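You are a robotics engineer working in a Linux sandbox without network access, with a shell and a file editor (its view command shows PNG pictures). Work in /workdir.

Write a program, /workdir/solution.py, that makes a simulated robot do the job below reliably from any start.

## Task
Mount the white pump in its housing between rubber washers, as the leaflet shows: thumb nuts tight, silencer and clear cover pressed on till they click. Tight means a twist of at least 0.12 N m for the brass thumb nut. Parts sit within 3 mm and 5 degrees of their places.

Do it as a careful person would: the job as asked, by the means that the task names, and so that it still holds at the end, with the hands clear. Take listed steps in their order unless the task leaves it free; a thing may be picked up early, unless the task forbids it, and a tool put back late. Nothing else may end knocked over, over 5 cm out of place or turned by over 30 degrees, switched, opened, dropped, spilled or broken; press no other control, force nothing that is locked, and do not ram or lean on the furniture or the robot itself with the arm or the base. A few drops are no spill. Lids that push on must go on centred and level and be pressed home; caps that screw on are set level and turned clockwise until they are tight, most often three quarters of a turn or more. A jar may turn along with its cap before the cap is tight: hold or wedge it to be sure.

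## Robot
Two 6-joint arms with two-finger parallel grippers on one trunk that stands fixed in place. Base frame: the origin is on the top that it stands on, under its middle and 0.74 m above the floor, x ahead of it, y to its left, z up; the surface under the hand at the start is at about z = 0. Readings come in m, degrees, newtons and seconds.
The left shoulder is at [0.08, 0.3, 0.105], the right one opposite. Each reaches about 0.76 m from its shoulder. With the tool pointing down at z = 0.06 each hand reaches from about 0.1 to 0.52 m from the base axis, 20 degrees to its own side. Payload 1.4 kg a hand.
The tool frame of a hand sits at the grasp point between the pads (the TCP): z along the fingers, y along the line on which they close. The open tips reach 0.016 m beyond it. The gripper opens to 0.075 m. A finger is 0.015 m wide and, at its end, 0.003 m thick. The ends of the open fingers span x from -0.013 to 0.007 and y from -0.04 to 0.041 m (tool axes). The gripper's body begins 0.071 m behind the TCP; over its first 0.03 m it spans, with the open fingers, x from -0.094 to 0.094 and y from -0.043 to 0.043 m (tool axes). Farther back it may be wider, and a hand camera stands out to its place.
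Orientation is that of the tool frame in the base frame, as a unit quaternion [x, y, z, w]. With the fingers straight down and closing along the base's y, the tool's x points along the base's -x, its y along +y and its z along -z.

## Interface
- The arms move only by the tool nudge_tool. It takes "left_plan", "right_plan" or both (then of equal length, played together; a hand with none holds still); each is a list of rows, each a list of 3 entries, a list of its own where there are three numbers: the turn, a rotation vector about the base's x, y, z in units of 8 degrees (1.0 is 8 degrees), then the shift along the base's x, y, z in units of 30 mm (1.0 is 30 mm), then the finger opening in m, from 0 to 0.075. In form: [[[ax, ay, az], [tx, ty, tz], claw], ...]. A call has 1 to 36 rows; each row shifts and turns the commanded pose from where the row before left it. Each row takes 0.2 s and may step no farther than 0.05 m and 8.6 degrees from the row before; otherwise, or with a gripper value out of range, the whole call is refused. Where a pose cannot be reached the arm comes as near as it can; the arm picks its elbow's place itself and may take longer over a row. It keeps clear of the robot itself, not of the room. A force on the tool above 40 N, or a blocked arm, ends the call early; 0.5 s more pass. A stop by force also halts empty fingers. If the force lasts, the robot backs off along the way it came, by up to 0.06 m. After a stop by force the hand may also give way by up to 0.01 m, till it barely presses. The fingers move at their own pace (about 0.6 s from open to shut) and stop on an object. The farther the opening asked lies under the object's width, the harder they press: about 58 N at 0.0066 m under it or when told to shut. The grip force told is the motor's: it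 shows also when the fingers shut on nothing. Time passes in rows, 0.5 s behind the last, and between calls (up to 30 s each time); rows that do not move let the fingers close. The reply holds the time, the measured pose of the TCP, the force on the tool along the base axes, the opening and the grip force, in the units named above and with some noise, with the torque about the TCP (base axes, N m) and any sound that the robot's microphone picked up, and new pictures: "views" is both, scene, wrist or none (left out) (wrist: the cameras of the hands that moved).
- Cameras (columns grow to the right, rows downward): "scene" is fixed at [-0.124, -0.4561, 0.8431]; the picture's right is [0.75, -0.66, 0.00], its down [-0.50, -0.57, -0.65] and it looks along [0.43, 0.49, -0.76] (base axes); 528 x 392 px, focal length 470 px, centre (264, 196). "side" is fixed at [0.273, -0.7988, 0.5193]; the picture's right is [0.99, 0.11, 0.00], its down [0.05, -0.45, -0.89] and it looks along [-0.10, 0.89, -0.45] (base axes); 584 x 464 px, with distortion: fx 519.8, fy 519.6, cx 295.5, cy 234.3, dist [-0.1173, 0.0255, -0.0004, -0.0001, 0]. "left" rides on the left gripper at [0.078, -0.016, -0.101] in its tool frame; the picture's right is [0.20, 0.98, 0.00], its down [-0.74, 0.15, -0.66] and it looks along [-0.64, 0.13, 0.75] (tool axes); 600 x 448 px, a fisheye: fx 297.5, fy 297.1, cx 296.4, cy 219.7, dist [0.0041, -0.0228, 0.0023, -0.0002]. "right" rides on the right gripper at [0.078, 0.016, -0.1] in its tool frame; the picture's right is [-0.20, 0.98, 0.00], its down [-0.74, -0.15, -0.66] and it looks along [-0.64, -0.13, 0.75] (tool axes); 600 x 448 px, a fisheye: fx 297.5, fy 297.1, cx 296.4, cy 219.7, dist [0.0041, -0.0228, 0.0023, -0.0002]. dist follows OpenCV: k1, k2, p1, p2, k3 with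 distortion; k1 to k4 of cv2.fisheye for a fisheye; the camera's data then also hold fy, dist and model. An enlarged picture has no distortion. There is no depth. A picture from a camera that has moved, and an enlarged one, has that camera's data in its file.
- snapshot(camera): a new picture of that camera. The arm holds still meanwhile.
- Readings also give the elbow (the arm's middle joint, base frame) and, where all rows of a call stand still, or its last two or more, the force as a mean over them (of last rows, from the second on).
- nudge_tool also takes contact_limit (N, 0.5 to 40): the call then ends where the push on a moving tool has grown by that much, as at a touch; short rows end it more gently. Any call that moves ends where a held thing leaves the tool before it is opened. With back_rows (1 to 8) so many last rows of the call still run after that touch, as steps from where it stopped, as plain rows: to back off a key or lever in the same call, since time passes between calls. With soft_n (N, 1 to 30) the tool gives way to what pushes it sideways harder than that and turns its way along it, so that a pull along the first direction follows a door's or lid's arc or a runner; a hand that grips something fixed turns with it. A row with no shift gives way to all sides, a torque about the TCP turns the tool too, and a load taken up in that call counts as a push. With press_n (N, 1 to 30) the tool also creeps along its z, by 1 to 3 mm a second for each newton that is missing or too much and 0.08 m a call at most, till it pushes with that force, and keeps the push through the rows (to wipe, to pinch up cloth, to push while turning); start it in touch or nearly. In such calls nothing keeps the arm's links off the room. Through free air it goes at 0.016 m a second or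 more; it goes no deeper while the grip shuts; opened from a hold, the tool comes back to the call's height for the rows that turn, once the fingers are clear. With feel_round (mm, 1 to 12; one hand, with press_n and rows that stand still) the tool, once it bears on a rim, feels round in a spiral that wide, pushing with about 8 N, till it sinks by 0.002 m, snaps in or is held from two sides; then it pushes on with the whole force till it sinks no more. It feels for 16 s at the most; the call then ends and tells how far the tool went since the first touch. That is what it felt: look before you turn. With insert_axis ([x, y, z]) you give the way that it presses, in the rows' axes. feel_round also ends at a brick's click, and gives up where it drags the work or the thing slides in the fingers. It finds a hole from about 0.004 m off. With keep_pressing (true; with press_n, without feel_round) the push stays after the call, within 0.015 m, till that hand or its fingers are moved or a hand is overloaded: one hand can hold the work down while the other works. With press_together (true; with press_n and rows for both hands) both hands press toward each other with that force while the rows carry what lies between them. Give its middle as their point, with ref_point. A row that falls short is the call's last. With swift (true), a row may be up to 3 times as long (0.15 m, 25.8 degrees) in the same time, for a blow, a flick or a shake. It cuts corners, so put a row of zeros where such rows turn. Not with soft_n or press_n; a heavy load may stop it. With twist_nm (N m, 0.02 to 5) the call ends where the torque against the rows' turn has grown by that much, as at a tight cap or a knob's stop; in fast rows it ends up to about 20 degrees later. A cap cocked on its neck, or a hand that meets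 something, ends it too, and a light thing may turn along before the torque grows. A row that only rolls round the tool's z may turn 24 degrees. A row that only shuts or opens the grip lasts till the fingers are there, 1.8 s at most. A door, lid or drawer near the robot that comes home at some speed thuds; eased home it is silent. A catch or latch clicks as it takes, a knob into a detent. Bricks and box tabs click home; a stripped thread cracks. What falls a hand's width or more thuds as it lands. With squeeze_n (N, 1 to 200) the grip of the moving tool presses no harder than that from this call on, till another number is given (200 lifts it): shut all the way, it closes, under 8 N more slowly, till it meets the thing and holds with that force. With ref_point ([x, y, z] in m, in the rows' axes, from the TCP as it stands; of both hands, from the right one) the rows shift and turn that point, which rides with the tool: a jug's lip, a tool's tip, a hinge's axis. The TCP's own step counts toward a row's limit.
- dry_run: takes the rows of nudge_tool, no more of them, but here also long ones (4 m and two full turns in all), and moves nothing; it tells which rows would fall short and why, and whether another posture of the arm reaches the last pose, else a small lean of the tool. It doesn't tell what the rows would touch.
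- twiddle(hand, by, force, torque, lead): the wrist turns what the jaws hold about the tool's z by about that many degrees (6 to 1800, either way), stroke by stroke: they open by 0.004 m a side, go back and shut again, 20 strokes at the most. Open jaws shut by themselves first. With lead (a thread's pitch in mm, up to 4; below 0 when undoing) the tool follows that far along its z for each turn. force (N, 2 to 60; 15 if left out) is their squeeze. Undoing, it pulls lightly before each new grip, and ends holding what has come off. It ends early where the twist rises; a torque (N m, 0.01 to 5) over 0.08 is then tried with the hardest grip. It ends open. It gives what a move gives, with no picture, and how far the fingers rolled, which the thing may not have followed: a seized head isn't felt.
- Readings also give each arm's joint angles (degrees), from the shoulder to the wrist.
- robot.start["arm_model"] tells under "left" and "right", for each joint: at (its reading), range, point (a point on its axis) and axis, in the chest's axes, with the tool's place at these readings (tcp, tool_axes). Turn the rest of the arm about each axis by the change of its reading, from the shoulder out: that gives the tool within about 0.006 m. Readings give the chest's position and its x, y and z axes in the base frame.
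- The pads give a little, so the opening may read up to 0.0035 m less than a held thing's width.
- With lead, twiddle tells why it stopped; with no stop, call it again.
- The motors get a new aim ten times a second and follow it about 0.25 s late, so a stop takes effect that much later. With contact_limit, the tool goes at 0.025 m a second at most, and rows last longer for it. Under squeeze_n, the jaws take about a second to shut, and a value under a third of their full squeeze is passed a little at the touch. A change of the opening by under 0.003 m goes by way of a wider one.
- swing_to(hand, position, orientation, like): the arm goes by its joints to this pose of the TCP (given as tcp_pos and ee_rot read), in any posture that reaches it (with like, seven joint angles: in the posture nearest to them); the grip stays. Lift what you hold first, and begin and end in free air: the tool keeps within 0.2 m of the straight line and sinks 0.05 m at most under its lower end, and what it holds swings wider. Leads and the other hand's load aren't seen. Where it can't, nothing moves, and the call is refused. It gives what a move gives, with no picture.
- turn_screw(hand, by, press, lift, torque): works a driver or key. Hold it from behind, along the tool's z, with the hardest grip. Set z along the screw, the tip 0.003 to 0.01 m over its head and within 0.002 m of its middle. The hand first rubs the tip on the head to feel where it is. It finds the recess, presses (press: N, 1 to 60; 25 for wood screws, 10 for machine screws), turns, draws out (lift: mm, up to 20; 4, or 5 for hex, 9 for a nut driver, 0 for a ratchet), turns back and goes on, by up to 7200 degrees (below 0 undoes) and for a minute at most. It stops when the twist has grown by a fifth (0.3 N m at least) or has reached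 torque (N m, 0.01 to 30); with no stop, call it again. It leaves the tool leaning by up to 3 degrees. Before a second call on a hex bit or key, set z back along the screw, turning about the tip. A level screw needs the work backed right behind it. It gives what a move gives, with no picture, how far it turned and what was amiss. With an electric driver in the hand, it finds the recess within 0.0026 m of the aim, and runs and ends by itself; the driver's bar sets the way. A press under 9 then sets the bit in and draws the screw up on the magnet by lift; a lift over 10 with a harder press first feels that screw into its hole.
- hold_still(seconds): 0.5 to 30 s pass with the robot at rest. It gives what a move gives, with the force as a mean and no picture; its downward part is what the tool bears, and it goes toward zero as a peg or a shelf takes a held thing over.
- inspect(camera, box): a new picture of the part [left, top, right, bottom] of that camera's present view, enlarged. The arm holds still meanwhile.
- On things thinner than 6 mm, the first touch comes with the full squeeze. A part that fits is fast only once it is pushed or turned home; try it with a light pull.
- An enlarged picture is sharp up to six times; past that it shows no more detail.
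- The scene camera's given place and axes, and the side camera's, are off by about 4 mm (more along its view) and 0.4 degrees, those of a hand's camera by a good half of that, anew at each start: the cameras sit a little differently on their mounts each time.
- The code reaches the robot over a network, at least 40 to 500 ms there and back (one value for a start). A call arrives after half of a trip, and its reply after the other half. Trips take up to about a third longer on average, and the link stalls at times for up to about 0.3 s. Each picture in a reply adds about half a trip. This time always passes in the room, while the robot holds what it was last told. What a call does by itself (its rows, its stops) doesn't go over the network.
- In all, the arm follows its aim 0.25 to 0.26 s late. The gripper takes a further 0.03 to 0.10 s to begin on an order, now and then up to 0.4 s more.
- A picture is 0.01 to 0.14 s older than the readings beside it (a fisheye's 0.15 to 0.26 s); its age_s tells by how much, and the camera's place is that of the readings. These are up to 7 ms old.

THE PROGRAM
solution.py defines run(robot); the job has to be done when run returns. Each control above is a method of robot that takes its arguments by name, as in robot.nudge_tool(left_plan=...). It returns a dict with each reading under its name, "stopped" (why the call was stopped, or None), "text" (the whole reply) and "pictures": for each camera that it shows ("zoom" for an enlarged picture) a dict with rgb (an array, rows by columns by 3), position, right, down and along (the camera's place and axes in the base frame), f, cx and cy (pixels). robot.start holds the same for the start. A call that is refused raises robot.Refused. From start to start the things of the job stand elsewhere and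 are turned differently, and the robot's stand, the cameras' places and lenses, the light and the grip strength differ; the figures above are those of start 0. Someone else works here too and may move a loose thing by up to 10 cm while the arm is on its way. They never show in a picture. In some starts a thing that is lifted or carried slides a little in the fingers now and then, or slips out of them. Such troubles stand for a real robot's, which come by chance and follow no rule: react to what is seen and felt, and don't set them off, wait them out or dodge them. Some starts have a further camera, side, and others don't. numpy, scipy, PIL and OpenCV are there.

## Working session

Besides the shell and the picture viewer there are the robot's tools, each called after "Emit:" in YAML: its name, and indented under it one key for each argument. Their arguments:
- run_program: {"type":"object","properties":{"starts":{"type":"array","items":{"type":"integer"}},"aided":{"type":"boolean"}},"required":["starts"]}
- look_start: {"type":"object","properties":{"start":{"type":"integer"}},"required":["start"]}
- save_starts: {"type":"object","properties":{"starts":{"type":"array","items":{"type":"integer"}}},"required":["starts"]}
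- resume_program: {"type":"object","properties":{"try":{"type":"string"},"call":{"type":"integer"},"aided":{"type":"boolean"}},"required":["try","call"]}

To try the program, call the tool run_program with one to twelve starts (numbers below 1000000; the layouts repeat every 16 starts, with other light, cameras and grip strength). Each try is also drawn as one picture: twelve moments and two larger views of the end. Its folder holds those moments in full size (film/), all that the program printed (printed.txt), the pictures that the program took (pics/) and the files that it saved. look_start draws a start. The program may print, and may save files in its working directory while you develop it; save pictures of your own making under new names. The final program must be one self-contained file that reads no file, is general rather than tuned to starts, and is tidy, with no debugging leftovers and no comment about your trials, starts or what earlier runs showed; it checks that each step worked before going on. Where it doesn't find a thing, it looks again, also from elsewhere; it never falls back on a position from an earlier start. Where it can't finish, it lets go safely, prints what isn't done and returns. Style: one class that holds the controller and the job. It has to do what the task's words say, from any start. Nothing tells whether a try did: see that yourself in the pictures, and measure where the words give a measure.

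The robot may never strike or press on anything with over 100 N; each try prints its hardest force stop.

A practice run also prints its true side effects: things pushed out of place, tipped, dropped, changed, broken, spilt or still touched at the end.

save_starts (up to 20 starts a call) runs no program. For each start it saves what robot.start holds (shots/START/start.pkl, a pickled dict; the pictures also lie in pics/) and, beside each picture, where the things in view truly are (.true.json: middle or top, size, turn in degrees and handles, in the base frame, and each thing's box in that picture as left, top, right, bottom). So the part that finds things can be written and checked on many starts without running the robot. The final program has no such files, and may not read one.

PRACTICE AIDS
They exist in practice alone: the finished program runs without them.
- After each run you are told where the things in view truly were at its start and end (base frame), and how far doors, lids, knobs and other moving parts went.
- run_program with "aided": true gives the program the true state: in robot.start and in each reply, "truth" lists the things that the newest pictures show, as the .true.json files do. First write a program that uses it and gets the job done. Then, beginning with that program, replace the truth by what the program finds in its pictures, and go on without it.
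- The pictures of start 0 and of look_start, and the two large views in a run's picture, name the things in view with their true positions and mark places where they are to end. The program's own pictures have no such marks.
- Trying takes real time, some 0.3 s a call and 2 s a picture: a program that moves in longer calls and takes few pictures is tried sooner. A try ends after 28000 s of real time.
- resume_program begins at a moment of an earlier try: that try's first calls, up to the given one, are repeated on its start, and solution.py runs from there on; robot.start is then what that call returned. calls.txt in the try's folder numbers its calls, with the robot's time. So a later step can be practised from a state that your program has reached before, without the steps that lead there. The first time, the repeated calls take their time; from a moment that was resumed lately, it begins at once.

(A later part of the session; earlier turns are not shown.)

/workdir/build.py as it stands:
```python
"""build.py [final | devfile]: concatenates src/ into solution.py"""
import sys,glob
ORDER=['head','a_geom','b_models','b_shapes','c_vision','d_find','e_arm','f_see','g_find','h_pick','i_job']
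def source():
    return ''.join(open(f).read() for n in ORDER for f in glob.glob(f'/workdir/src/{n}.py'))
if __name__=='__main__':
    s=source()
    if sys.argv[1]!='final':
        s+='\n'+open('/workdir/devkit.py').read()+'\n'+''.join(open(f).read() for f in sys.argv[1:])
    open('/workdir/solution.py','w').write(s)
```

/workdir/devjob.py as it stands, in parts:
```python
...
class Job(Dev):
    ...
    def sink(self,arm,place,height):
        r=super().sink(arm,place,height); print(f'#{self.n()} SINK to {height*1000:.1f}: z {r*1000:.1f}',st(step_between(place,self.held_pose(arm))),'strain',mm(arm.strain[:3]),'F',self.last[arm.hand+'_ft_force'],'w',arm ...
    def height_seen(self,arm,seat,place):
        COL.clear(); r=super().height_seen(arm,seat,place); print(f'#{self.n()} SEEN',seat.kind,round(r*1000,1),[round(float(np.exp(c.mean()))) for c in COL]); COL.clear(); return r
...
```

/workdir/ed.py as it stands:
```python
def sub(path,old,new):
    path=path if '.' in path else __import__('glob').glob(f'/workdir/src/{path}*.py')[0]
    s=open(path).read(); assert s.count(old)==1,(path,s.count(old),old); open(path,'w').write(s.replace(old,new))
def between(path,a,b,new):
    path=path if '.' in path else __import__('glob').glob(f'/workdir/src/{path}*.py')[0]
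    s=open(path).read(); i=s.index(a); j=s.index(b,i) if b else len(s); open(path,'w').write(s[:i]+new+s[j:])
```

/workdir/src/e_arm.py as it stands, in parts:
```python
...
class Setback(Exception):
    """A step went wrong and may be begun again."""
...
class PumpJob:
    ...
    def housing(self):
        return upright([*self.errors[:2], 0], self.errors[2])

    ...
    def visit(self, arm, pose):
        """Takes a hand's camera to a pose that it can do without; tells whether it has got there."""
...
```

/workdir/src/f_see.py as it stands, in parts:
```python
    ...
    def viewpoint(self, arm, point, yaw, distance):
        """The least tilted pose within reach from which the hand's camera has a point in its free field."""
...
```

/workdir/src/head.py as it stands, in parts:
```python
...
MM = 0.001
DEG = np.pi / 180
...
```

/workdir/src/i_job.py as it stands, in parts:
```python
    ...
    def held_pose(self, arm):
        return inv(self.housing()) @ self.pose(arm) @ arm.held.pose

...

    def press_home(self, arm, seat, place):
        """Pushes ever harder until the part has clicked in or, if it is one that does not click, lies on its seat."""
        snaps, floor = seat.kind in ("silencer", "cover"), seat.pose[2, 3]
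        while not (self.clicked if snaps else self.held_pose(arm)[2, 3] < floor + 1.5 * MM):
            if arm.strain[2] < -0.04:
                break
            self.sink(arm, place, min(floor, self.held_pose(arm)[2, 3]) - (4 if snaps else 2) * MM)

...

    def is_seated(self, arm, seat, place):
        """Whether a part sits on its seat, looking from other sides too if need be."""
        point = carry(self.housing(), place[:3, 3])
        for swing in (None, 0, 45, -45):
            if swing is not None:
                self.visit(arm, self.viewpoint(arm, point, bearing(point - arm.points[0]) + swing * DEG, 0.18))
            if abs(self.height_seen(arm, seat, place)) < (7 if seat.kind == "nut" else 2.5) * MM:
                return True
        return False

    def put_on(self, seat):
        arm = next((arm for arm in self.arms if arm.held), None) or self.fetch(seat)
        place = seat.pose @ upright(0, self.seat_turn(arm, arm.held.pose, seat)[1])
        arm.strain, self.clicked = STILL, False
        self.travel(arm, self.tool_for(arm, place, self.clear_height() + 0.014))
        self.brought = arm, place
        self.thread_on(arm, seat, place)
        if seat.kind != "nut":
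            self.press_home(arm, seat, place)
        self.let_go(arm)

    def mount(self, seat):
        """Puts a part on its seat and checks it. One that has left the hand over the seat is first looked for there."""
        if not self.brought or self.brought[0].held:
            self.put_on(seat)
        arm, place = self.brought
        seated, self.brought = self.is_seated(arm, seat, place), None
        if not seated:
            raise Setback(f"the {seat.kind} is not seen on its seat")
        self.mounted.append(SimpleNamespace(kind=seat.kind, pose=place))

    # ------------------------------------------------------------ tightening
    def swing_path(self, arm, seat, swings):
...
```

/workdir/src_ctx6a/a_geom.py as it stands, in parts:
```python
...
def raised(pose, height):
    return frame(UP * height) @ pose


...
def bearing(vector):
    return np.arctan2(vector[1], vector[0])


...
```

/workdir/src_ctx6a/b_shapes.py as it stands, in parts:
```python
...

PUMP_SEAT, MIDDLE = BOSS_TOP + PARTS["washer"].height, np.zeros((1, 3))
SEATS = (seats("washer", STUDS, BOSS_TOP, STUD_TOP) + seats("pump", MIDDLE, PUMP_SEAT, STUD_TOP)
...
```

```bash
cd /workdir && grep -h -A8 "LINED" runs/022_start3[367]/log.txt | grep -B1 -A1 -E "SINK to (8[01]|7[89]\.[0-9]: z 8[5-9]|4[0-9])" | grep SINK | cut -c1-170 | tail -24; for r in runs/022*; do tac $r/log.txt | grep -m12 -E "SINK|STATE" | tac | sed -n '/silencer/,$p' | grep SINK | awk '{printf "%s>%s%s ", $4,$6,($NF=="CLICK"?"C":"")}'; echo; done
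```

```text
#459 SINK to 81.8: z 85.4 [-0.3 -0.4  0.4]mm [-0.2 -0.1  0.1]deg strain [ 0.3  0.3 -3.6] F [2.2, 0.8, 2.2] w 0.015 
#460 SINK to 81.0: z 84.3 [-0.2 -0.1 -0.7]mm [ 0.4 -0.6 -0. ]deg strain [ 0.8  0.5 -6.9] F [1.5, 1.9, 3.2] w 0.015 CLICK
#478 SINK to 48.4: z 52.2 [ 0.5 -0.7  0.7]mm [ 0.1 -0.4 -0. ]deg strain [ 0.   0.9 -3.8] F [-3.8, -2.9, -2.0] w 0.0268 
#479 SINK to 47.5: z 50.8 [-0.3 -0.  -0.7]mm [ 0.1 -0.4  0.1]deg strain [ 0.8  1.1 -7.1] F [3.2, 1.3, 3.1] w 0.0268 CLICK
#93 SINK to 78.9: z 86.6 [-0.4  0.9 27.8]mm [-0.2 -0.1  0.1]deg strain [ 0.4 -1.  -7.7] F [2.0, -2.1, 4.3] w 0.0181 
#94 SINK to 81.9: z 86.3 [-0.6  0.6 27.5]mm [-0.4 -0.3  0.1]deg strain [  1.1  -1.7 -12.1] F [3.2, -2.1, 6.6] w 0.0181 
#463 SINK to 81.8: z 85.4 [0.4 0.5 0.4]mm [ 0.3 -0.2 -0.1]deg strain [-0.3 -0.4 -3.6] F [1.6, 2.6, 0.7] w 0.0148 CLICK
#486 SINK to 48.4: z 53.1 [-0.9  0.1  1.6]mm [ 0.4 -0.6 -0. ]deg strain [ 1.7  0.4 -4.6] F [2.2, 2.2, 3.1] w 0.0267 
#487 SINK to 47.5: z 52.3 [-0.6  0.4  0.8]mm [ 0.4 -0.5  0.1]deg strain [ 2.9  0.5 -9.4] F [-2.1, -2.3, 0.8] w 0.0267 
#488 SINK to 47.5: z 51.5 [-0.3 -0.1 -0. ]mm [ 0.3 -0.4  0. ]deg strain [  3.7   1.  -13.3] F [-2.2, -0.3, 2.7] w 0.0267 CLICK
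#443 SINK to 81.8: z 84.9 [-0.1  0.4 -0.1]mm [ 0.5 -0.5 -0.1]deg strain [ 0.3 -0.2 -3.1] F [2.8, 1.6, 1.8] w 0.015 CLICK
#462 SINK to 48.4: z 52.3 [ 0.1 -0.2  0.8]mm [ 0.2 -0.5 -0.2]deg strain [ 0.6  0.5 -3.9] F [7.2, 5.1, 6.0] w 0.0266 
#463 SINK to 47.5: z 51.4 [-0.4 -0.  -0.1]mm [ 0.3 -0.3  0. ]deg strain [ 1.4  1.  -7.8] F [1.1, 1.2, 3.7] w 0.0266 CLICK
81.8:>85.4 81.0:>84.3C 48.4:>52.2 47.5:>50.8C 
81.8:>85.4C 48.4:>53.1 47.5:>52.3 47.5:>51.5C 
81.8:>84.9C 48.4:>52.3 47.5:>51.4C 
81.8:>85.6 81.0:>84.5C 48.4:>52.1 47.5:>51.5C 
81.8:>84.9C 48.4:>51.7C 
81.8:>85.8 81.0:>84.6C 48.4:>52.4 47.5:>50.7C 

81.8:>85.0C 48.4:>52.9 47.5:>51.4C 
81.8:>85.5C 48.4:>52.8 47.5:>51.6C 
81.8:>84.9C 48.4:>53.1 47.5:>51.9 47.5:>51.6 47.5:>50.7C 
81.8:>84.9C 48.4:>52.2 47.5:>51.3C 
81.8:>85.2C 48.4:>52.4 47.5:>51.0C 
```

```bash
cd /workdir && python - <<'E'
from ed import *
between('i_','    def press_home(self','    def height_seen','''    def press_home(self, arm, seat, place):
        """Pushes ever harder until the part has clicked in or, if it is one that does not click, lies on its seat."""
        snaps, floor = seat.kind in SNAPPING, seat.pose[2, 3]
        while arm.strain[2] > -0.05 and not (self.clicked if snaps else self.held_pose(arm)[2, 3] < floor + 1.5 * MM):
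            self.sink(arm, place, min(floor, self.held_pose(arm)[2, 3]) - (4 if snaps else 2) * MM)

''')
between('i_','    def is_seated(self','    def put_on','''    def check_seat(self, arm, seat, place):
        """Makes sure that a part sits on its seat, looking from other sides too if need be. One that is seen
        there but is not home counts as loose again."""
        pose, lowest = self.housing() @ place, np.inf
        for swing in (None, 0, 45, -45):
            if swing is not None:
                yaw = bearing(pose[:3, 3] - arm.points[0]) + swing * DEG
                self.visit(arm, self.viewpoint(arm, pose[:3, 3], yaw, 0.18))
            lowest = min(lowest, self.height_seen(arm, seat, place), key=abs)
            if abs(lowest) < (7 if seat.kind == "nut" else 2.5) * MM and (self.clicked or seat.kind not in SNAPPING):
                return
        self.brought = None
        if np.isfinite(lowest):
            self.loose.append(SimpleNamespace(kind=seat.kind, pose=raised(pose, lowest), failed=[]))
        raise Setback(f"the {seat.kind} is not home")

''')
between('i_','        arm, place = self.brought\n','    # ------------------------------------------------------------ tightening','''        arm, place = self.brought
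        self.check_seat(arm, seat, place)
        self.mounted.append(SimpleNamespace(kind=seat.kind, pose=place))
        self.brought = None

''')
sub('b_shapes','''PUMP_SEAT, MIDDLE =''','''SNAPPING = ("silencer", "cover")
PUMP_SEAT, MIDDLE =''')
E
awk 'length>120' src/*.py; python build.py devjob.py; python -c "import solution"; ls resume.txt
```

```text
ls: cannot access 'resume.txt': No such file or directory
```

Emit:
run_program:
  starts: [42,49,50,51,52,53,54,55,56,57,58,59]

```text
start 42: the program ran to its end; ended at 1039 s after 675 calls; force stops 0; side effects: none; picture: runs/023_start42/film.png
truly, at the start (base frame, m): thick rubber washer middle [0.179, 0.212, 0.01], turned -31.0 degrees; thick rubber washer middle [0.192, 0.155, 0.01], turned -90.0 degrees; thick rubber washer middle [0.192, 0.113, 0.01], turned -90.0 degrees; thick rubber washer middle [0.234, 0.198, 0.01], turned -90.0 degrees; thick rubber washer middle [0.234, 0.156, 0.01], turned -90.0 degrees; thick rubber washer middle [0.234, 0.114, 0.01], turned -90.0 degrees; white pump middle [0.41, 0.164, 0.012], turned -46.0 degrees; brass thumb nut middle [0.167, -0.03, 0.006], turned -55.0 degrees; brass thumb nut middle [0.269, -0.128, 0.006], turned -109.0 degrees; brass thumb nut middle [0.147, -0.155, 0.006], turned -126.0 degrees; blue silencer middle [0.224, -0.296, 0.008], turned -89.0 degrees; clear pump cover middle [0.384, -0.202, 0.036], turned -84.0 degrees; yellow washer carrier middle [0.213, 0.155, 0.006], turned -90.0 degrees; leaflet middle [0.608, -0.101, 0.133], turned -86.0 degrees; black pump housing middle [0.32, -0.02, 0.056], turned -90.0 degrees
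truly, at the end (base frame, m): thick rubber washer middle [0.298, 0.017, 0.075], turned -60.0 degrees; thick rubber washer middle [0.3, -0.057, 0.063], turned -7.0 degrees; thick rubber washer middle [0.363, -0.019, 0.063], turned -161.0 degrees; thick rubber washer middle [0.363, -0.019, 0.075], turned -104.0 degrees; thick rubber washer middle [0.298, 0.017, 0.063], turned -99.0 degrees; thick rubber washer middle [0.3, -0.057, 0.075], turned -104.0 degrees; white pump middle [0.314, -0.01, 0.079], turned 31.0 degrees; brass thumb nut middle [0.298, 0.017, 0.085], turned -60.0 degrees; brass thumb nut middle [0.363, -0.019, 0.085], turned -170.0 degrees; brass thumb nut middle [0.299, -0.058, 0.085], turned 173.0 degrees; blue silencer middle [0.32, -0.019, 0.093], turned -27.0 degrees; clear pump cover middle [0.32, -0.02, 0.087], turned -52.0 degrees; yellow washer carrier middle [0.213, 0.155, 0.006], turned -89.0 degrees; black pump housing middle [0.32, -0.02, 0.056], turned -89.0 degrees; leaflet middle [0.608, -0.101, 0.133], turned -86.0 degrees
mount a washer: the washer does not go on
The pump is mounted.
calls 676 pics 179 real 1724 cpu 64

start 49: the program ran to its end; ended at 837 s after 504 calls; force stops 0; side effects: none; picture: runs/023_start49/film.png
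truly, at the start (base frame, m): thick rubber washer middle [0.182, 0.235, 0.01], turned -58.0 degrees; thick rubber washer middle [0.204, 0.199, 0.01], turned -58.0 degrees; thick rubber washer middle [0.226, 0.164, 0.01], turned -58.0 degrees; thick rubber washer middle [0.218, 0.257, 0.01], turned -58.0 degrees; thick rubber washer middle [0.24, 0.221, 0.01], turned -58.0 degrees; thick rubber washer middle [0.262, 0.186, 0.01], turned -58.0 degrees; white pump middle [0.389, 0.264, 0.012], turned -53.0 degrees; brass thumb nut middle [0.17, -0.119, 0.006], turned -58.0 degrees; brass thumb nut middle [0.327, -0.136, 0.006], turned -69.0 degrees; brass thumb nut middle [0.242, -0.185, 0.006], turned -53.0 degrees; blue silencer middle [0.124, -0.181, 0.008], turned 158.0 degrees; clear pump cover middle [0.355, -0.24, 0.036], turned 96.0 degrees; yellow washer carrier middle [0.222, 0.21, 0.006], turned -58.0 degrees; black pump housing middle [0.32, -0.02, 0.056], turned -90.0 degrees; leaflet middle [0.617, -0.037, 0.133], turned -90.0 degrees
truly, at the end (base frame, m): thick rubber washer middle [0.298, 0.016, 0.075], turned -101.0 degrees; thick rubber washer middle [0.299, -0.057, 0.063], turned -151.0 degrees; thick rubber washer middle [0.363, -0.02, 0.063], turned 24.0 degrees; thick rubber washer middle [0.3, -0.057, 0.075], turned -22.0 degrees; thick rubber washer middle [0.363, -0.02, 0.075], turned 8.0 degrees; thick rubber washer middle [0.298, 0.017, 0.063], turned -79.0 degrees; white pump middle [0.331, -0.02, 0.079], turned -89.0 degrees; brass thumb nut middle [0.298, 0.017, 0.085], turned -61.0 degrees; brass thumb nut middle [0.363, -0.019, 0.085], turned -14.0 degrees; brass thumb nut middle [0.299, -0.057, 0.085], turned -63.0 degrees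; blue silencer middle [0.32, -0.02, 0.093], turned 175.0 degrees; clear pump cover middle [0.32, -0.02, 0.087], turned 130.0 degrees; yellow washer carrier middle [0.22, 0.21, 0.006], turned -59.0 degrees; black pump housing middle [0.32, -0.02, 0.056], turned -89.0 degrees
The pump is mounted.
calls 505 pics 146 real 1435 cpu 53

start 50: the program ran to its end; ended at 371 s after 273 calls; force stops 0; side effects: none; picture: runs/023_start50/film.png
truly, at the start (base frame, m): thick rubber washer middle [0.28, 0.191, 0.01], turned -82.0 degrees; thick rubber washer middle [0.286, 0.149, 0.01], turned -82.0 degrees; thick rubber washer middle [0.292, 0.108, 0.01], turned -82.0 degrees; thick rubber washer middle [0.336, 0.206, 0.01], turned -82.0 degrees; thick rubber washer middle [0.327, 0.155, 0.01], turned -82.0 degrees; thick rubber washer middle [0.333, 0.114, 0.01], turned -82.0 degrees; white pump middle [0.442, 0.198, 0.012], turned -84.0 degrees; brass thumb nut middle [0.371, -0.15, 0.006], turned -106.0 degrees; brass thumb nut middle [0.197, -0.107, 0.006], turned -55.0 degrees; brass thumb nut middle [0.223, -0.203, 0.006], turned 146.0 degrees; blue silencer middle [0.183, -0.252, 0.008], turned -96.0 degrees; clear pump cover middle [0.414, -0.275, 0.036], turned -112.0 degrees; yellow washer carrier middle [0.307, 0.152, 0.006], turned -82.0 degrees; black pump housing middle [0.32, -0.02, 0.056], turned -90.0 degrees; leaflet middle [0.614, -0.02, 0.133], turned -90.0 degrees
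truly, at the end (base frame, m): thick rubber washer middle [0.298, 0.017, 0.075], turned -106.0 degrees; thick rubber washer middle [0.298, -0.058, 0.063], turned -163.0 degrees; thick rubber washer middle [0.363, -0.021, 0.063], turned -13.0 degrees; thick rubber washer middle [0.298, -0.058, 0.075], turned -60.0 degrees; thick rubber washer middle [0.363, -0.021, 0.075], turned 171.0 degrees; thick rubber washer middle [0.299, 0.017, 0.063], turned -97.0 degrees; white pump middle [0.331, -0.02, 0.08], turned -90.0 degrees; brass thumb nut middle [0.371, -0.15, 0.006], turned -106.0 degrees; brass thumb nut middle [0.363, -0.02, 0.09], turned -69.0 degrees; brass thumb nut middle [0.298, 0.017, 0.09], turned 167.0 degrees; blue silencer middle [0.183, -0.252, 0.008], turned -96.0 degrees; clear pump cover middle [0.414, -0.275, 0.036], turned -112.0 degrees; yellow washer carrier middle [0.306, 0.156, 0.006], turned -81.0 degrees; black pump housing middle [0.32, -0.02, 0.056], turned -90.0 degrees
Stopped: no hand can take the nut to its place. Not done: mount a nut, tighten a nut, tighten a nut, tighten a nut, mount a silencer, mount a cover.
calls 274 pics 101 real 633 cpu 39

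start 51: the program ran to its end; ended at 1088 s after 654 calls; force stops 0; side effects: none; picture: runs/023_start51/film.png
truly, at the start (base frame, m): thick rubber washer middle [0.228, 0.25, 0.01], turned -110.0 degrees; thick rubber washer middle [0.213, 0.21, 0.01], turned -110.0 degrees; thick rubber washer middle [0.198, 0.171, 0.01], turned -110.0 degrees; thick rubber washer middle [0.267, 0.235, 0.01], turned -110.0 degrees; thick rubber washer middle [0.252, 0.196, 0.01], turned -110.0 degrees; thick rubber washer middle [0.238, 0.156, 0.01], turned -110.0 degrees; white pump middle [0.414, 0.151, 0.012], turned 159.0 degrees; brass thumb nut middle [0.276, -0.169, 0.006], turned -106.0 degrees; brass thumb nut middle [0.119, -0.171, 0.006], turned -55.0 degrees; brass thumb nut middle [0.195, -0.22, 0.006], turned -107.0 degrees; blue silencer middle [0.144, -0.337, 0.008], turned -113.0 degrees; clear pump cover middle [0.435, -0.214, 0.036], turned -89.0 degrees; yellow washer carrier middle [0.233, 0.203, 0.006], turned -110.0 degrees; black pump housing middle [0.32, -0.02, 0.056], turned -90.0 degrees; leaflet middle [0.619, -0.041, 0.133], turned -90.0 degrees
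truly, at the end (base frame, m): thick rubber washer middle [0.299, -0.057, 0.075], turned 74.0 degrees; thick rubber washer middle [0.363, -0.02, 0.075], turned -15.0 degrees; thick rubber washer middle [0.299, -0.058, 0.063], turned -17.0 degrees; thick rubber washer middle [0.298, 0.016, 0.075], turned -139.0 degrees; thick rubber washer middle [0.298, 0.017, 0.063], turned -130.0 degrees; thick rubber washer middle [0.363, -0.02, 0.063], turned -134.0 degrees; white pump middle [0.315, -0.011, 0.079], turned 31.0 degrees; brass thumb nut middle [0.363, -0.019, 0.085], turned 136.0 degrees; brass thumb nut middle [0.299, -0.058, 0.085], turned -61.0 degrees; brass thumb nut middle [0.298, 0.017, 0.085], turned -90.0 degrees; blue silencer middle [0.32, -0.021, 0.093], turned -88.0 degrees; clear pump cover middle [0.32, -0.02, 0.087], turned -56.0 degrees; yellow washer carrier middle [0.233, 0.204, 0.006], turned -110.0 degrees; black pump housing middle [0.32, -0.02, 0.056], turned -89.0 degrees
mount a silencer: the fingers do not get about the silencer
The pump is mounted.
calls 655 pics 148 real 1668 cpu 65

start 52: the program ran to its end; ended at 942 s after 466 calls; force stops 0; side effects: none; picture: runs/023_start52/film.png
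truly, at the start (base frame, m): thick rubber washer middle [0.244, 0.184, 0.01], turned -93.0 degrees; thick rubber washer middle [0.241, 0.142, 0.01], turned -93.0 degrees; thick rubber washer middle [0.239, 0.1, 0.01], turned -93.0 degrees; thick rubber washer middle [0.286, 0.181, 0.01], turned -93.0 degrees; thick rubber washer middle [0.283, 0.14, 0.01], turned -93.0 degrees; thick rubber washer middle [0.281, 0.098, 0.01], turned -93.0 degrees; white pump middle [0.39, 0.133, 0.012], turned 165.0 degrees; brass thumb nut middle [0.328, -0.122, 0.006], turned -112.0 degrees; brass thumb nut middle [0.214, -0.226, 0.006], turned 102.0 degrees; brass thumb nut middle [0.179, -0.174, 0.006], turned -96.0 degrees; blue silencer middle [0.356, -0.357, 0.008], turned 111.0 degrees; clear pump cover middle [0.363, -0.228, 0.036], turned -103.0 degrees; yellow washer carrier middle [0.262, 0.141, 0.006], turned -93.0 degrees; black pump housing middle [0.32, -0.02, 0.056], turned -90.0 degrees; leaflet middle [0.606, -0.014, 0.133], turned -88.0 degrees
truly, at the end (base frame, m): thick rubber washer middle [0.3, -0.058, 0.075], turned -14.0 degrees; thick rubber washer middle [0.363, -0.02, 0.075], turned -59.0 degrees; thick rubber washer middle [0.298, 0.016, 0.063], turned -96.0 degrees; thick rubber washer middle [0.298, 0.016, 0.075], turned -115.0 degrees; thick rubber washer middle [0.299, -0.057, 0.063], turned -9.0 degrees; thick rubber washer middle [0.363, -0.02, 0.063], turned -113.0 degrees; white pump middle [0.314, -0.011, 0.079], turned 31.0 degrees; brass thumb nut middle [0.363, -0.019, 0.085], turned -147.0 degrees; brass thumb nut middle [0.299, -0.058, 0.085], turned 92.0 degrees; brass thumb nut middle [0.298, 0.017, 0.085], turned -123.0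 degrees; blue silencer middle [0.32, -0.02, 0.093], turned 170.0 degrees; clear pump cover middle [0.32, -0.02, 0.087], turned -69.0 degrees; yellow washer carrier middle [0.261, 0.142, 0.006], turned -93.0 degrees; black pump housing middle [0.32, -0.02, 0.056], turned -89.0 degrees
The pump is mounted.
calls 467 pics 134 real 1489 cpu 48

start 53: the program ran to its end; ended at 769 s after 470 calls; force stops 0; side effects: none; picture: runs/023_start53/film.png
truly, at the start (base frame, m): thick rubber washer middle [0.166, 0.175, 0.01], turned -86.0 degrees; thick rubber washer middle [0.169, 0.133, 0.01], turned -86.0 degrees; thick rubber washer middle [0.171, 0.091, 0.01], turned -86.0 degrees; thick rubber washer middle [0.208, 0.178, 0.01], turned -86.0 degrees; thick rubber washer middle [0.21, 0.136, 0.01], turned -86.0 degrees; thick rubber washer middle [0.213, 0.094, 0.01], turned -86.0 degrees; white pump middle [0.401, 0.085, 0.012], turned -62.0 degrees; brass thumb nut middle [0.195, -0.195, 0.006], turned 103.0 degrees; brass thumb nut middle [0.21, -0.279, 0.006], turned -69.0 degrees; brass thumb nut middle [0.263, -0.198, 0.006], turned -124.0 degrees; blue silencer middle [0.232, -0.41, 0.008], turned -114.0 degrees; clear pump cover middle [0.382, -0.293, 0.036], turned -84.0 degrees; black pump housing middle [0.32, -0.07, 0.056], turned -90.0 degrees; yellow washer carrier middle [0.189, 0.134, 0.006], turned -86.0 degrees; leaflet middle [0.618, -0.066, 0.133], turned -91.0 degrees
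truly, at the end (base frame, m): thick rubber washer middle [0.3, -0.107, 0.075], turned -32.0 degrees; thick rubber washer middle [0.363, -0.07, 0.075], turned -120.0 degrees; thick rubber washer middle [0.299, -0.033, 0.063], turned -110.0 degrees; thick rubber washer middle [0.298, -0.033, 0.075], turned -103.0 degrees; thick rubber washer middle [0.299, -0.107, 0.063], turned -72.0 degrees; thick rubber washer middle [0.363, -0.07, 0.063], turned -115.0 degrees; white pump middle [0.314, -0.061, 0.079], turned 31.0 degrees; brass thumb nut middle [0.298, -0.033, 0.085], turned 81.0 degrees; brass thumb nut middle [0.299, -0.108, 0.085], turned -70.0 degrees; brass thumb nut middle [0.363, -0.069, 0.085], turned -154.0 degrees; blue silencer middle [0.32, -0.07, 0.093], turned -39.0 degrees; clear pump cover middle [0.32, -0.07, 0.087], turned -45.0 degrees; yellow washer carrier middle [0.191, 0.133, 0.006], turned -86.0 degrees; black pump housing middle [0.32, -0.07, 0.056], turned -89.0 degrees
mount a cover: the cover is not where it was
The pump is mounted.
calls 471 pics 147 real 1378 cpu 52

start 54: the program ran to its end; ended at 819 s after 458 calls; force stops 0; side effects: none; picture: runs/023_start54/film.png
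truly, at the start (base frame, m): thick rubber washer middle [0.16, 0.171, 0.01], turned -76.0 degrees; thick rubber washer middle [0.17, 0.131, 0.01], turned -76.0 degrees; thick rubber washer middle [0.18, 0.09, 0.01], turned -76.0 degrees; thick rubber washer middle [0.201, 0.181, 0.01], turned -76.0 degrees; thick rubber washer middle [0.211, 0.14, 0.01], turned -76.0 degrees; thick rubber washer middle [0.221, 0.1, 0.01], turned -76.0 degrees; white pump middle [0.336, 0.149, 0.012], turned -38.0 degrees; brass thumb nut middle [0.135, -0.125, 0.006], turned -122.0 degrees; brass thumb nut middle [0.203, -0.263, 0.006], turned -100.0 degrees; brass thumb nut middle [0.269, -0.203, 0.006], turned -62.0 degrees; blue silencer middle [0.251, -0.267, 0.008], turned 65.0 degrees; clear pump cover middle [0.386, -0.267, 0.036], turned -82.0 degrees; black pump housing middle [0.32, -0.07, 0.056], turned -90.0 degrees; yellow washer carrier middle [0.19, 0.135, 0.006], turned -76.0 degrees; leaflet middle [0.614, -0.07, 0.133], turned -90.0 degrees
truly, at the end (base frame, m): thick rubber washer middle [0.3, -0.107, 0.075], turned -28.0 degrees; thick rubber washer middle [0.363, -0.07, 0.075], turned -129.0 degrees; thick rubber washer middle [0.298, -0.033, 0.063], turned -103.0 degrees; thick rubber washer middle [0.298, -0.033, 0.075], turned -92.0 degrees; thick rubber washer middle [0.299, -0.108, 0.063], turned -48.0 degrees; thick rubber washer middle [0.363, -0.07, 0.063], turned -107.0 degrees; white pump middle [0.315, -0.061, 0.079], turned 31.0 degrees; brass thumb nut middle [0.298, -0.033, 0.085], turned -174.0 degrees; brass thumb nut middle [0.299, -0.107, 0.085], turned -109.0 degrees; brass thumb nut middle [0.363, -0.069, 0.085], turned -85.0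 degrees; blue silencer middle [0.32, -0.071, 0.093], turned 97.0 degrees; clear pump cover middle [0.32, -0.07, 0.087], turned -46.0 degrees; yellow washer carrier middle [0.19, 0.136, 0.006], turned -76.0 degrees; black pump housing middle [0.32, -0.07, 0.056], turned -89.0 degrees
The pump is mounted.
calls 459 pics 141 real 1362 cpu 49

start 55: the program ran to its end; ended at 788 s after 485 calls; force stops 0; side effects: none; picture: runs/023_start55/film.png
truly, at the start (base frame, m): thick rubber washer middle [0.157, 0.144, 0.01], turned -95.0 degrees; thick rubber washer middle [0.154, 0.102, 0.01], turned -95.0 degrees; thick rubber washer middle [0.15, 0.06, 0.01], turned -95.0 degrees; thick rubber washer middle [0.199, 0.14, 0.01], turned -95.0 degrees; thick rubber washer middle [0.196, 0.098, 0.01], turned -95.0 degrees; thick rubber washer middle [0.213, 0.061, 0.01], turned -16.0 degrees; white pump middle [0.35, 0.157, 0.012], turned -154.0 degrees; brass thumb nut middle [0.164, -0.159, 0.006], turned -71.0 degrees; brass thumb nut middle [0.172, -0.088, 0.006], turned -93.0 degrees; brass thumb nut middle [0.205, -0.226, 0.006], turned -72.0 degrees; blue silencer middle [0.328, -0.332, 0.008], turned -59.0 degrees; clear pump cover middle [0.356, -0.205, 0.036], turned -94.0 degrees; black pump housing middle [0.32, -0.02, 0.056], turned -90.0 degrees; leaflet middle [0.596, -0.056, 0.133], turned -86.0 degrees; yellow washer carrier middle [0.175, 0.1, 0.006], turned -95.0 degrees
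truly, at the end (base frame, m): thick rubber washer middle [0.3, -0.058, 0.075], turned -108.0 degrees; thick rubber washer middle [0.298, 0.016, 0.075], turned -77.0 degrees; thick rubber washer middle [0.3, -0.057, 0.063], turned -114.0 degrees; thick rubber washer middle [0.363, -0.02, 0.075], turned -112.0 degrees; thick rubber washer middle [0.298, 0.016, 0.063], turned -88.0 degrees; thick rubber washer middle [0.363, -0.02, 0.063], turned -94.0 degrees; white pump middle [0.331, -0.02, 0.079], turned -89.0 degrees; brass thumb nut middle [0.298, 0.017, 0.085], turned -105.0 degrees; brass thumb nut middle [0.363, -0.019, 0.085], turned -148.0 degrees; brass thumb nut middle [0.299, -0.058, 0.085], turned -74.0 degrees; blue silencer middle [0.32, -0.021, 0.093], turned -12.0 degrees; clear pump cover middle [0.32, -0.02, 0.087], turned -65.0 degrees; yellow washer carrier middle [0.174, 0.1, 0.006], turned -95.0 degrees; black pump housing middle [0.32, -0.02, 0.056], turned -89.0 degrees
The pump is mounted.
calls 486 pics 149 real 1360 cpu 50

start 56: the program ran to its end; ended at 722 s after 506 calls; force stops 0; side effects: none; picture: runs/023_start56/film.png
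truly, at the start (base frame, m): thick rubber washer middle [0.178, 0.128, 0.01], turned -89.0 degrees; thick rubber washer middle [0.179, 0.086, 0.01], turned -89.0 degrees; thick rubber washer middle [0.18, 0.044, 0.01], turned -89.0 degrees; thick rubber washer middle [0.22, 0.129, 0.01], turned -89.0 degrees; thick rubber washer middle [0.221, 0.087, 0.01], turned -89.0 degrees; thick rubber washer middle [0.222, 0.045, 0.01], turned -89.0 degrees; white pump middle [0.383, 0.031, 0.012], turned -89.0 degrees; brass thumb nut middle [0.321, -0.31, 0.006], turned -97.0 degrees; brass thumb nut middle [0.158, -0.266, 0.006], turned -114.0 degrees; brass thumb nut middle [0.19, -0.38, 0.006], turned -128.0 degrees; blue silencer middle [0.384, -0.428, 0.008], turned -102.0 degrees; clear pump cover middle [0.42, -0.296, 0.036], turned -97.0 degrees; black pump housing middle [0.32, -0.12, 0.056], turned -90.0 degrees; leaflet middle [0.614, -0.12, 0.133], turned -90.0 degrees; yellow washer carrier middle [0.2, 0.086, 0.006], turned -89.0 degrees
truly, at the end (base frame, m): thick rubber washer middle [0.299, -0.157, 0.075], turned -135.0 degrees; thick rubber washer middle [0.363, -0.12, 0.075], turned -127.0 degrees; thick rubber washer middle [0.298, -0.084, 0.063], turned -114.0 degrees; thick rubber washer middle [0.298, -0.084, 0.075], turned -119.0 degrees; thick rubber washer middle [0.299, -0.158, 0.063], turned -126.0 degrees; thick rubber washer middle [0.363, -0.12, 0.063], turned -123.0 degrees; white pump middle [0.331, -0.121, 0.079], turned -89.0 degrees; brass thumb nut middle [0.363, -0.12, 0.085], turned -31.0 degrees; brass thumb nut middle [0.298, -0.083, 0.085], turned -104.0 degrees; brass thumb nut middle [0.299, -0.158, 0.085], turned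 -75.0 degrees; blue silencer middle [0.32, -0.121, 0.093], turned -44.0 degrees; clear pump cover middle [0.32, -0.12, 0.087], turned -65.0 degrees; black pump housing middle [0.32, -0.12, 0.056], turned -89.0 degrees; yellow washer carrier middle [0.2, 0.082, 0.006], turned -89.0 degrees
The pump is mounted.
calls 507 pics 132 real 1353 cpu 50

start 57: the program ran to its end; ended at 883 s after 555 calls; force stops 0; side effects: none; picture: runs/023_start57/film.png
truly, at the start (base frame, m): thick rubber washer middle [0.143, 0.171, 0.01], turned -55.0 degrees; thick rubber washer middle [0.167, 0.137, 0.01], turned -55.0 degrees; thick rubber washer middle [0.174, 0.094, 0.01], turned 109.0 degrees; thick rubber washer middle [0.177, 0.195, 0.01], turned -55.0 degrees; thick rubber washer middle [0.201, 0.161, 0.01], turned -55.0 degrees; thick rubber washer middle [0.226, 0.127, 0.01], turned -55.0 degrees; white pump middle [0.421, 0.196, 0.012], turned -51.0 degrees; brass thumb nut middle [0.188, -0.05, 0.006], turned -37.0 degrees; brass thumb nut middle [0.262, -0.147, 0.006], turned -62.0 degrees; brass thumb nut middle [0.191, -0.218, 0.006], turned 159.0 degrees; blue silencer middle [0.388, -0.372, 0.008], turned -57.0 degrees; clear pump cover middle [0.377, -0.25, 0.036], turned -108.0 degrees; yellow washer carrier middle [0.184, 0.149, 0.006], turned -55.0 degrees; black pump housing middle [0.32, -0.02, 0.056], turned -90.0 degrees; leaflet middle [0.614, -0.02, 0.133], turned -90.0 degrees
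truly, at the end (base frame, m): thick rubber washer middle [0.299, -0.057, 0.075], turned -162.0 degrees; thick rubber washer middle [0.363, -0.02, 0.075], turned -86.0 degrees; thick rubber washer middle [0.298, 0.016, 0.063], turned 120.0 degrees; thick rubber washer middle [0.298, 0.017, 0.075], turned -74.0 degrees; thick rubber washer middle [0.3, -0.058, 0.063], turned 23.0 degrees; thick rubber washer middle [0.363, -0.02, 0.063], turned -51.0 degrees; white pump middle [0.331, -0.02, 0.079], turned -89.0 degrees; brass thumb nut middle [0.363, -0.019, 0.085], turned -99.0 degrees; brass thumb nut middle [0.298, 0.017, 0.085], turned -65.0 degrees; brass thumb nut middle [0.299, -0.057, 0.085], turned 164.0 degrees; blue silencer middle [0.32, -0.02, 0.093], turned 15.0 degrees; clear pump cover middle [0.32, -0.02, 0.087], turned -69.0 degrees; yellow washer carrier middle [0.185, 0.149, 0.006], turned -55.0 degrees; black pump housing middle [0.32, -0.02, 0.056], turned -89.0 degrees
The pump is mounted.
calls 556 pics 167 real 1485 cpu 59

start 58: the program ran to its end; ended at 983 s after 542 calls; force stops 0; side effects: none; picture: runs/023_start58/film.png
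truly, at the start (base frame, m): thick rubber washer middle [0.179, 0.212, 0.01], turned -31.0 degrees; thick rubber washer middle [0.192, 0.155, 0.01], turned -90.0 degrees; thick rubber washer middle [0.192, 0.113, 0.01], turned -90.0 degrees; thick rubber washer middle [0.234, 0.198, 0.01], turned -90.0 degrees; thick rubber washer middle [0.234, 0.156, 0.01], turned -90.0 degrees; thick rubber washer middle [0.234, 0.114, 0.01], turned -90.0 degrees; white pump middle [0.41, 0.164, 0.012], turned -46.0 degrees; brass thumb nut middle [0.167, -0.03, 0.006], turned -55.0 degrees; brass thumb nut middle [0.269, -0.128, 0.006], turned -109.0 degrees; brass thumb nut middle [0.147, -0.155, 0.006], turned -126.0 degrees; blue silencer middle [0.224, -0.296, 0.008], turned -89.0 degrees; clear pump cover middle [0.384, -0.202, 0.036], turned -84.0 degrees; yellow washer carrier middle [0.213, 0.155, 0.006], turned -90.0 degrees; leaflet middle [0.608, -0.101, 0.133], turned -86.0 degrees; black pump housing middle [0.32, -0.02, 0.056], turned -90.0 degrees
truly, at the end (base frame, m): thick rubber washer middle [0.3, -0.057, 0.075], turned -3.0 degrees; thick rubber washer middle [0.3, -0.057, 0.063], turned 173.0 degrees; thick rubber washer middle [0.363, -0.019, 0.063], turned -146.0 degrees; thick rubber washer middle [0.363, -0.019, 0.075], turned -104.0 degrees; thick rubber washer middle [0.298, 0.017, 0.063], turned -99.0 degrees; thick rubber washer middle [0.298, 0.016, 0.075], turned -103.0 degrees; white pump middle [0.315, -0.01, 0.079], turned 32.0 degrees; brass thumb nut middle [0.298, 0.017, 0.085], turned -102.0 degrees; brass thumb nut middle [0.363, -0.019, 0.085], turned 177.0 degrees; brass thumb nut middle [0.299, -0.058, 0.085], turned 175.0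 degrees; blue silencer middle [0.32, -0.02, 0.093], turned -27.0 degrees; clear pump cover middle [0.32, -0.02, 0.087], turned -53.0 degrees; yellow washer carrier middle [0.212, 0.156, 0.006], turned -89.0 degrees; black pump housing middle [0.32, -0.02, 0.056], turned -89.0 degrees; leaflet middle [0.608, -0.101, 0.133], turned -86.0 degrees
mount a washer: the washer does not go on
mount a washer: the fingers do not get about the washer
The pump is mounted.
calls 543 pics 148 real 1621 cpu 53

start 59: the program ran to its end; ended at 1879 s after 865 calls; force stops 0; side effects: none; picture: runs/023_start59/film.png
truly, at the start (base frame, m): thick rubber washer middle [0.18, 0.236, 0.01], turned -94.0 degrees; thick rubber washer middle [0.177, 0.194, 0.01], turned -94.0 degrees; thick rubber washer middle [0.174, 0.152, 0.01], turned -94.0 degrees; thick rubber washer middle [0.222, 0.233, 0.01], turned -94.0 degrees; thick rubber washer middle [0.219, 0.191, 0.01], turned -94.0 degrees; thick rubber washer middle [0.216, 0.149, 0.01], turned -94.0 degrees; white pump middle [0.369, 0.322, 0.012], turned -60.0 degrees; brass thumb nut middle [0.173, -0.095, 0.006], turned -120.0 degrees; brass thumb nut middle [0.192, -0.151, 0.006], turned -77.0 degrees; brass thumb nut middle [0.309, -0.215, 0.006], turned 138.0 degrees; blue silencer middle [0.265, -0.174, 0.008], turned -119.0 degrees; clear pump cover middle [0.433, -0.225, 0.036], turned -92.0 degrees; yellow washer carrier middle [0.198, 0.192, 0.006], turned -94.0 degrees; black pump housing middle [0.32, 0.03, 0.056], turned -90.0 degrees; leaflet middle [0.614, 0.03, 0.133], turned -90.0 degrees
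truly, at the end (base frame, m): thick rubber washer middle [0.299, -0.007, 0.075], turned 98.0 degrees; thick rubber washer middle [0.363, 0.03, 0.075], turned -48.0 degrees; thick rubber washer middle [0.299, -0.007, 0.063], turned -95.0 degrees; thick rubber washer middle [0.299, 0.067, 0.075], turned -112.0 degrees; thick rubber washer middle [0.299, 0.067, 0.063], turned -104.0 degrees; thick rubber washer middle [0.364, 0.03, 0.063], turned -166.0 degrees; white pump middle [0.332, 0.03, 0.079], turned -90.0 degrees; brass thumb nut middle [0.363, 0.03, 0.085], turned -122.0 degrees; brass thumb nut middle [0.299, 0.067, 0.085], turned 152.0 degrees; brass thumb nut middle [0.298, -0.007, 0.085], turned 152.0 degrees; blue silencer middle [0.265, -0.174, 0.008], turned -119.0 degrees; clear pump cover middle [0.433, -0.224, 0.036], turned -93.0 degrees; yellow washer carrier middle [0.197, 0.195, 0.006], turned -94.0 degrees; black pump housing middle [0.32, 0.03, 0.056], turned -90.0 degrees
mount a pump: the pump is not where it was
mount a nut: the nut slipped out of the fingers
tighten a nut: the nut does not get tight
tighten a nut: the nut does not get tight
tighten a nut: the nut does not get tight
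tighten a nut: the nut does not get tight
tighten a nut: the nut does not get tight
tighten a nut: the nut does not get tight
tighten a nut: the nut does not get tight
Stopped: could not tighten a nut. Not done: tighten a nut, mount a silencer, mount a cover.
calls 866 pics 183 real 3202 cpu 72
```

```bash
cd /workdir && grep -n -E "FOUND|GRIP|STATE" runs/023_start50/log.txt | tail -12 | cut -c1-330; grep -n -E "nut" runs/023_start50/log.txt | head -30 | cut -c1-170; grep TEXT runs/023_start50/log.txt | cut -c1-150 | head
```

```text
137:#144 STATE == 8 mount a washer t=190 real=341
138:#144 GRIP washer [325.2 147.1   7.2] left yaw -30 tilt 0 dry runs 0
166:#171 STATE == 9 mount a washer t=227 real=401
167:#171 GRIP washer [278.1 183.9   6.2] left yaw -28 tilt 0 dry runs 0
196:#197 STATE == 10 mount a washer t=261 real=462
197:#197 GRIP washer [334.5 196.7   7.5] left yaw -21 tilt 0 dry runs 0
225:#226 STATE == 11 mount a nut t=296 real=521
226:#226 GRIP nut [ 191.7 -110.5    0.9] right yaw 55 tilt 0 dry runs 0
250:#250 STATE == 12 mount a nut t=334 real=578
251:#251 GRIP nut [ 216.5 -206.5    1. ] right yaw 31 tilt 0 dry runs 1
271:#272 STATE == 13 mount a nut t=364 real=626
273:#272 STATE == 13 take the hands clear t=364 real=628
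16:#26   nut 0.81/1.00 x3 warm 1.28 L150 at [ 191.7 -110.5    0.9] moved [-0.3 -0.5  0.9]mm [-0.1 -0.6  0. ]deg s
17:#27   nut 0.70/1.00 x3 warm 1.46 L77 at [ 216.5 -206.5    1. ] moved [ 0.5 -0.5  1. ]mm [ 0.1 -0.6  0. ]deg s
18:#28   nut 0.15/1.00 x3 warm 1.25 L165 at [272.3  94.8   0.6] moved [2.3 0.8 0.6]mm [ 0.  -0.1  0. ]deg s
29:#38 LOOK right [342.6 -62.9 160.6] 130 zooms 13 lacking {'nut': 1, 'washer': 2, 'cover': 1}
30:#41   nut 0.13/1.00 x3 warm 1.32 L161 at [353.4  90.6   0.7] moved [  1.4 -11.4   0.7]mm [-0.1 -0.1  0. ]deg s
31:#42   nut 0.65/1.00 x3 warm 0.58 L164 at [ 685.4 -194.6    0.4] moved [ 1.4 -2.6  0.4]mm [ 0.1 -0.3 -0. ]deg s
42:   FOUND nut[ 192 -111    1] nut[ 216 -207    1] sil[ 174 -256    0] was[278 184   6] was[289 102   6] was[284 143   6] was[331 107   6] pum[429 190   1] nut[ 685 -195
225:#226 STATE == 11 mount a nut t=296 real=521
226:#226 GRIP nut [ 191.7 -110.5    0.9] right yaw 55 tilt 0 dry runs 0
227:#229   nut 0.70/1.00 x3 warm 1.53 L48 at [ 188.1 -111.6    0.8] moved [-3.6 -1.1 -0.1]mm [-0.1  0.6 -0. ]deg s
229:#231   nut 0.62/1.00 x3 warm 1.66 L33 at [ 186.4 -110.9    0.8] moved [-1.8  0.7 -0. ]mm [ 0.1  0.8 -0. ]deg s
231:#236   nut 0.51/0.67 warm 1.66 L30 at [ 186.7 -109.8   29.1] moved [0.6 0.6 0.6]mm [-0.4 -0.6  0. ]deg 
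232:#236   nut 0.55/0.67 x3 warm 1.66 L30 at [ 186.8 -109.8   29.1] moved [0.7 0.6 0.7]mm [-0.4 -1.   0. ]deg s
235:#238   nut 0.72/0.61 warm 1.58 L31 at [355.9 -24.6 108. ] moved [0.1 0.1 0. ]mm [-0.  0. -0.]deg 
236:#238   nut 0.73/0.60 x3 warm 1.58 L31 at [356.  -24.2 107.5] moved [ 0.2  0.4 -0.5]mm [-0.2  0.8 -0. ]deg s
239:#241   nut 0.65/0.62 warm 1.64 L32 at [356.8 -26.2  91.6] moved [-0. -0. -0.]mm [ 0. -0. -0.]deg 
240:#241   nut 0.65/0.62 x3 warm 1.64 L32 at [357.5 -25.7  90.5] moved [ 0.7  0.5 -1.1]mm [ 0.6 -0.4 -0. ]deg s
243:#245   nut 0.63/0.62 warm 1.59 L31 at [356.7 -25.6  90.4] moved [-0. -0. -0.]mm [ 0.  0. -0.]deg 
244:#245   nut 0.62/0.61 x3 warm 1.59 L31 at [356.4 -25.7  90.7] moved [-0.4 -0.   0.2]mm [ 0.2  0.6 -0. ]deg s
248:#250   nut 0.66/1.00 warm 1.47 L70 at [357.3 -24.4  83.6] moved [0.1 0.  2.4]mm [ 0.2  0.8 -0. ]deg 
249:#250 SEEN nut 4.4 []
250:#250 STATE == 12 mount a nut t=334 real=578
251:#251 GRIP nut [ 216.5 -206.5    1. ] right yaw 31 tilt 0 dry runs 1
252:#253   nut 0.71/1.00 x3 warm 1.49 L59 at [ 212.9 -206.6    1. ] moved [-3.5 -0.1 -0.1]mm [-0.5  1.1 -0. ]deg s
254:#255   nut 0.57/1.00 x3 warm 1.52 L43 at [ 212.5 -206.2    1. ] moved [-0.4  0.5  0. ]mm [ 0.2  0.5 -0.1]deg s
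256:#261   nut 0.63/0.67 warm 1.63 L26 at [ 212.9 -205.1   28.5] moved [ 0.5  0.2 -0.2]mm [ 0.1  0.  -0. ]deg 
257:#261   nut 0.63/0.68 x3 warm 1.61 L26 at [ 213.  -205.1   28.4] moved [ 0.7  0.2 -0.4]mm [-0.  -0.1  0. ]deg s
260:#263   nut 0.72/0.61 warm 1.67 L33 at [292.8  12.  110.1] moved [ 0.  0. -0.]mm [-0.  0.  0.]deg 
261:#263   nut 0.72/0.62 x3 warm 1.67 L33 at [293.   12.2 109.6] moved [ 0.2  0.2 -0.4]mm [-0.7  0.6 -0. ]deg s
264:#267   nut 0.71/0.62 warm 1.66 L33 at [292.8  12.7  89.7] moved [ 0. -0. -0.]mm [-0.  0. -0.]deg 
```

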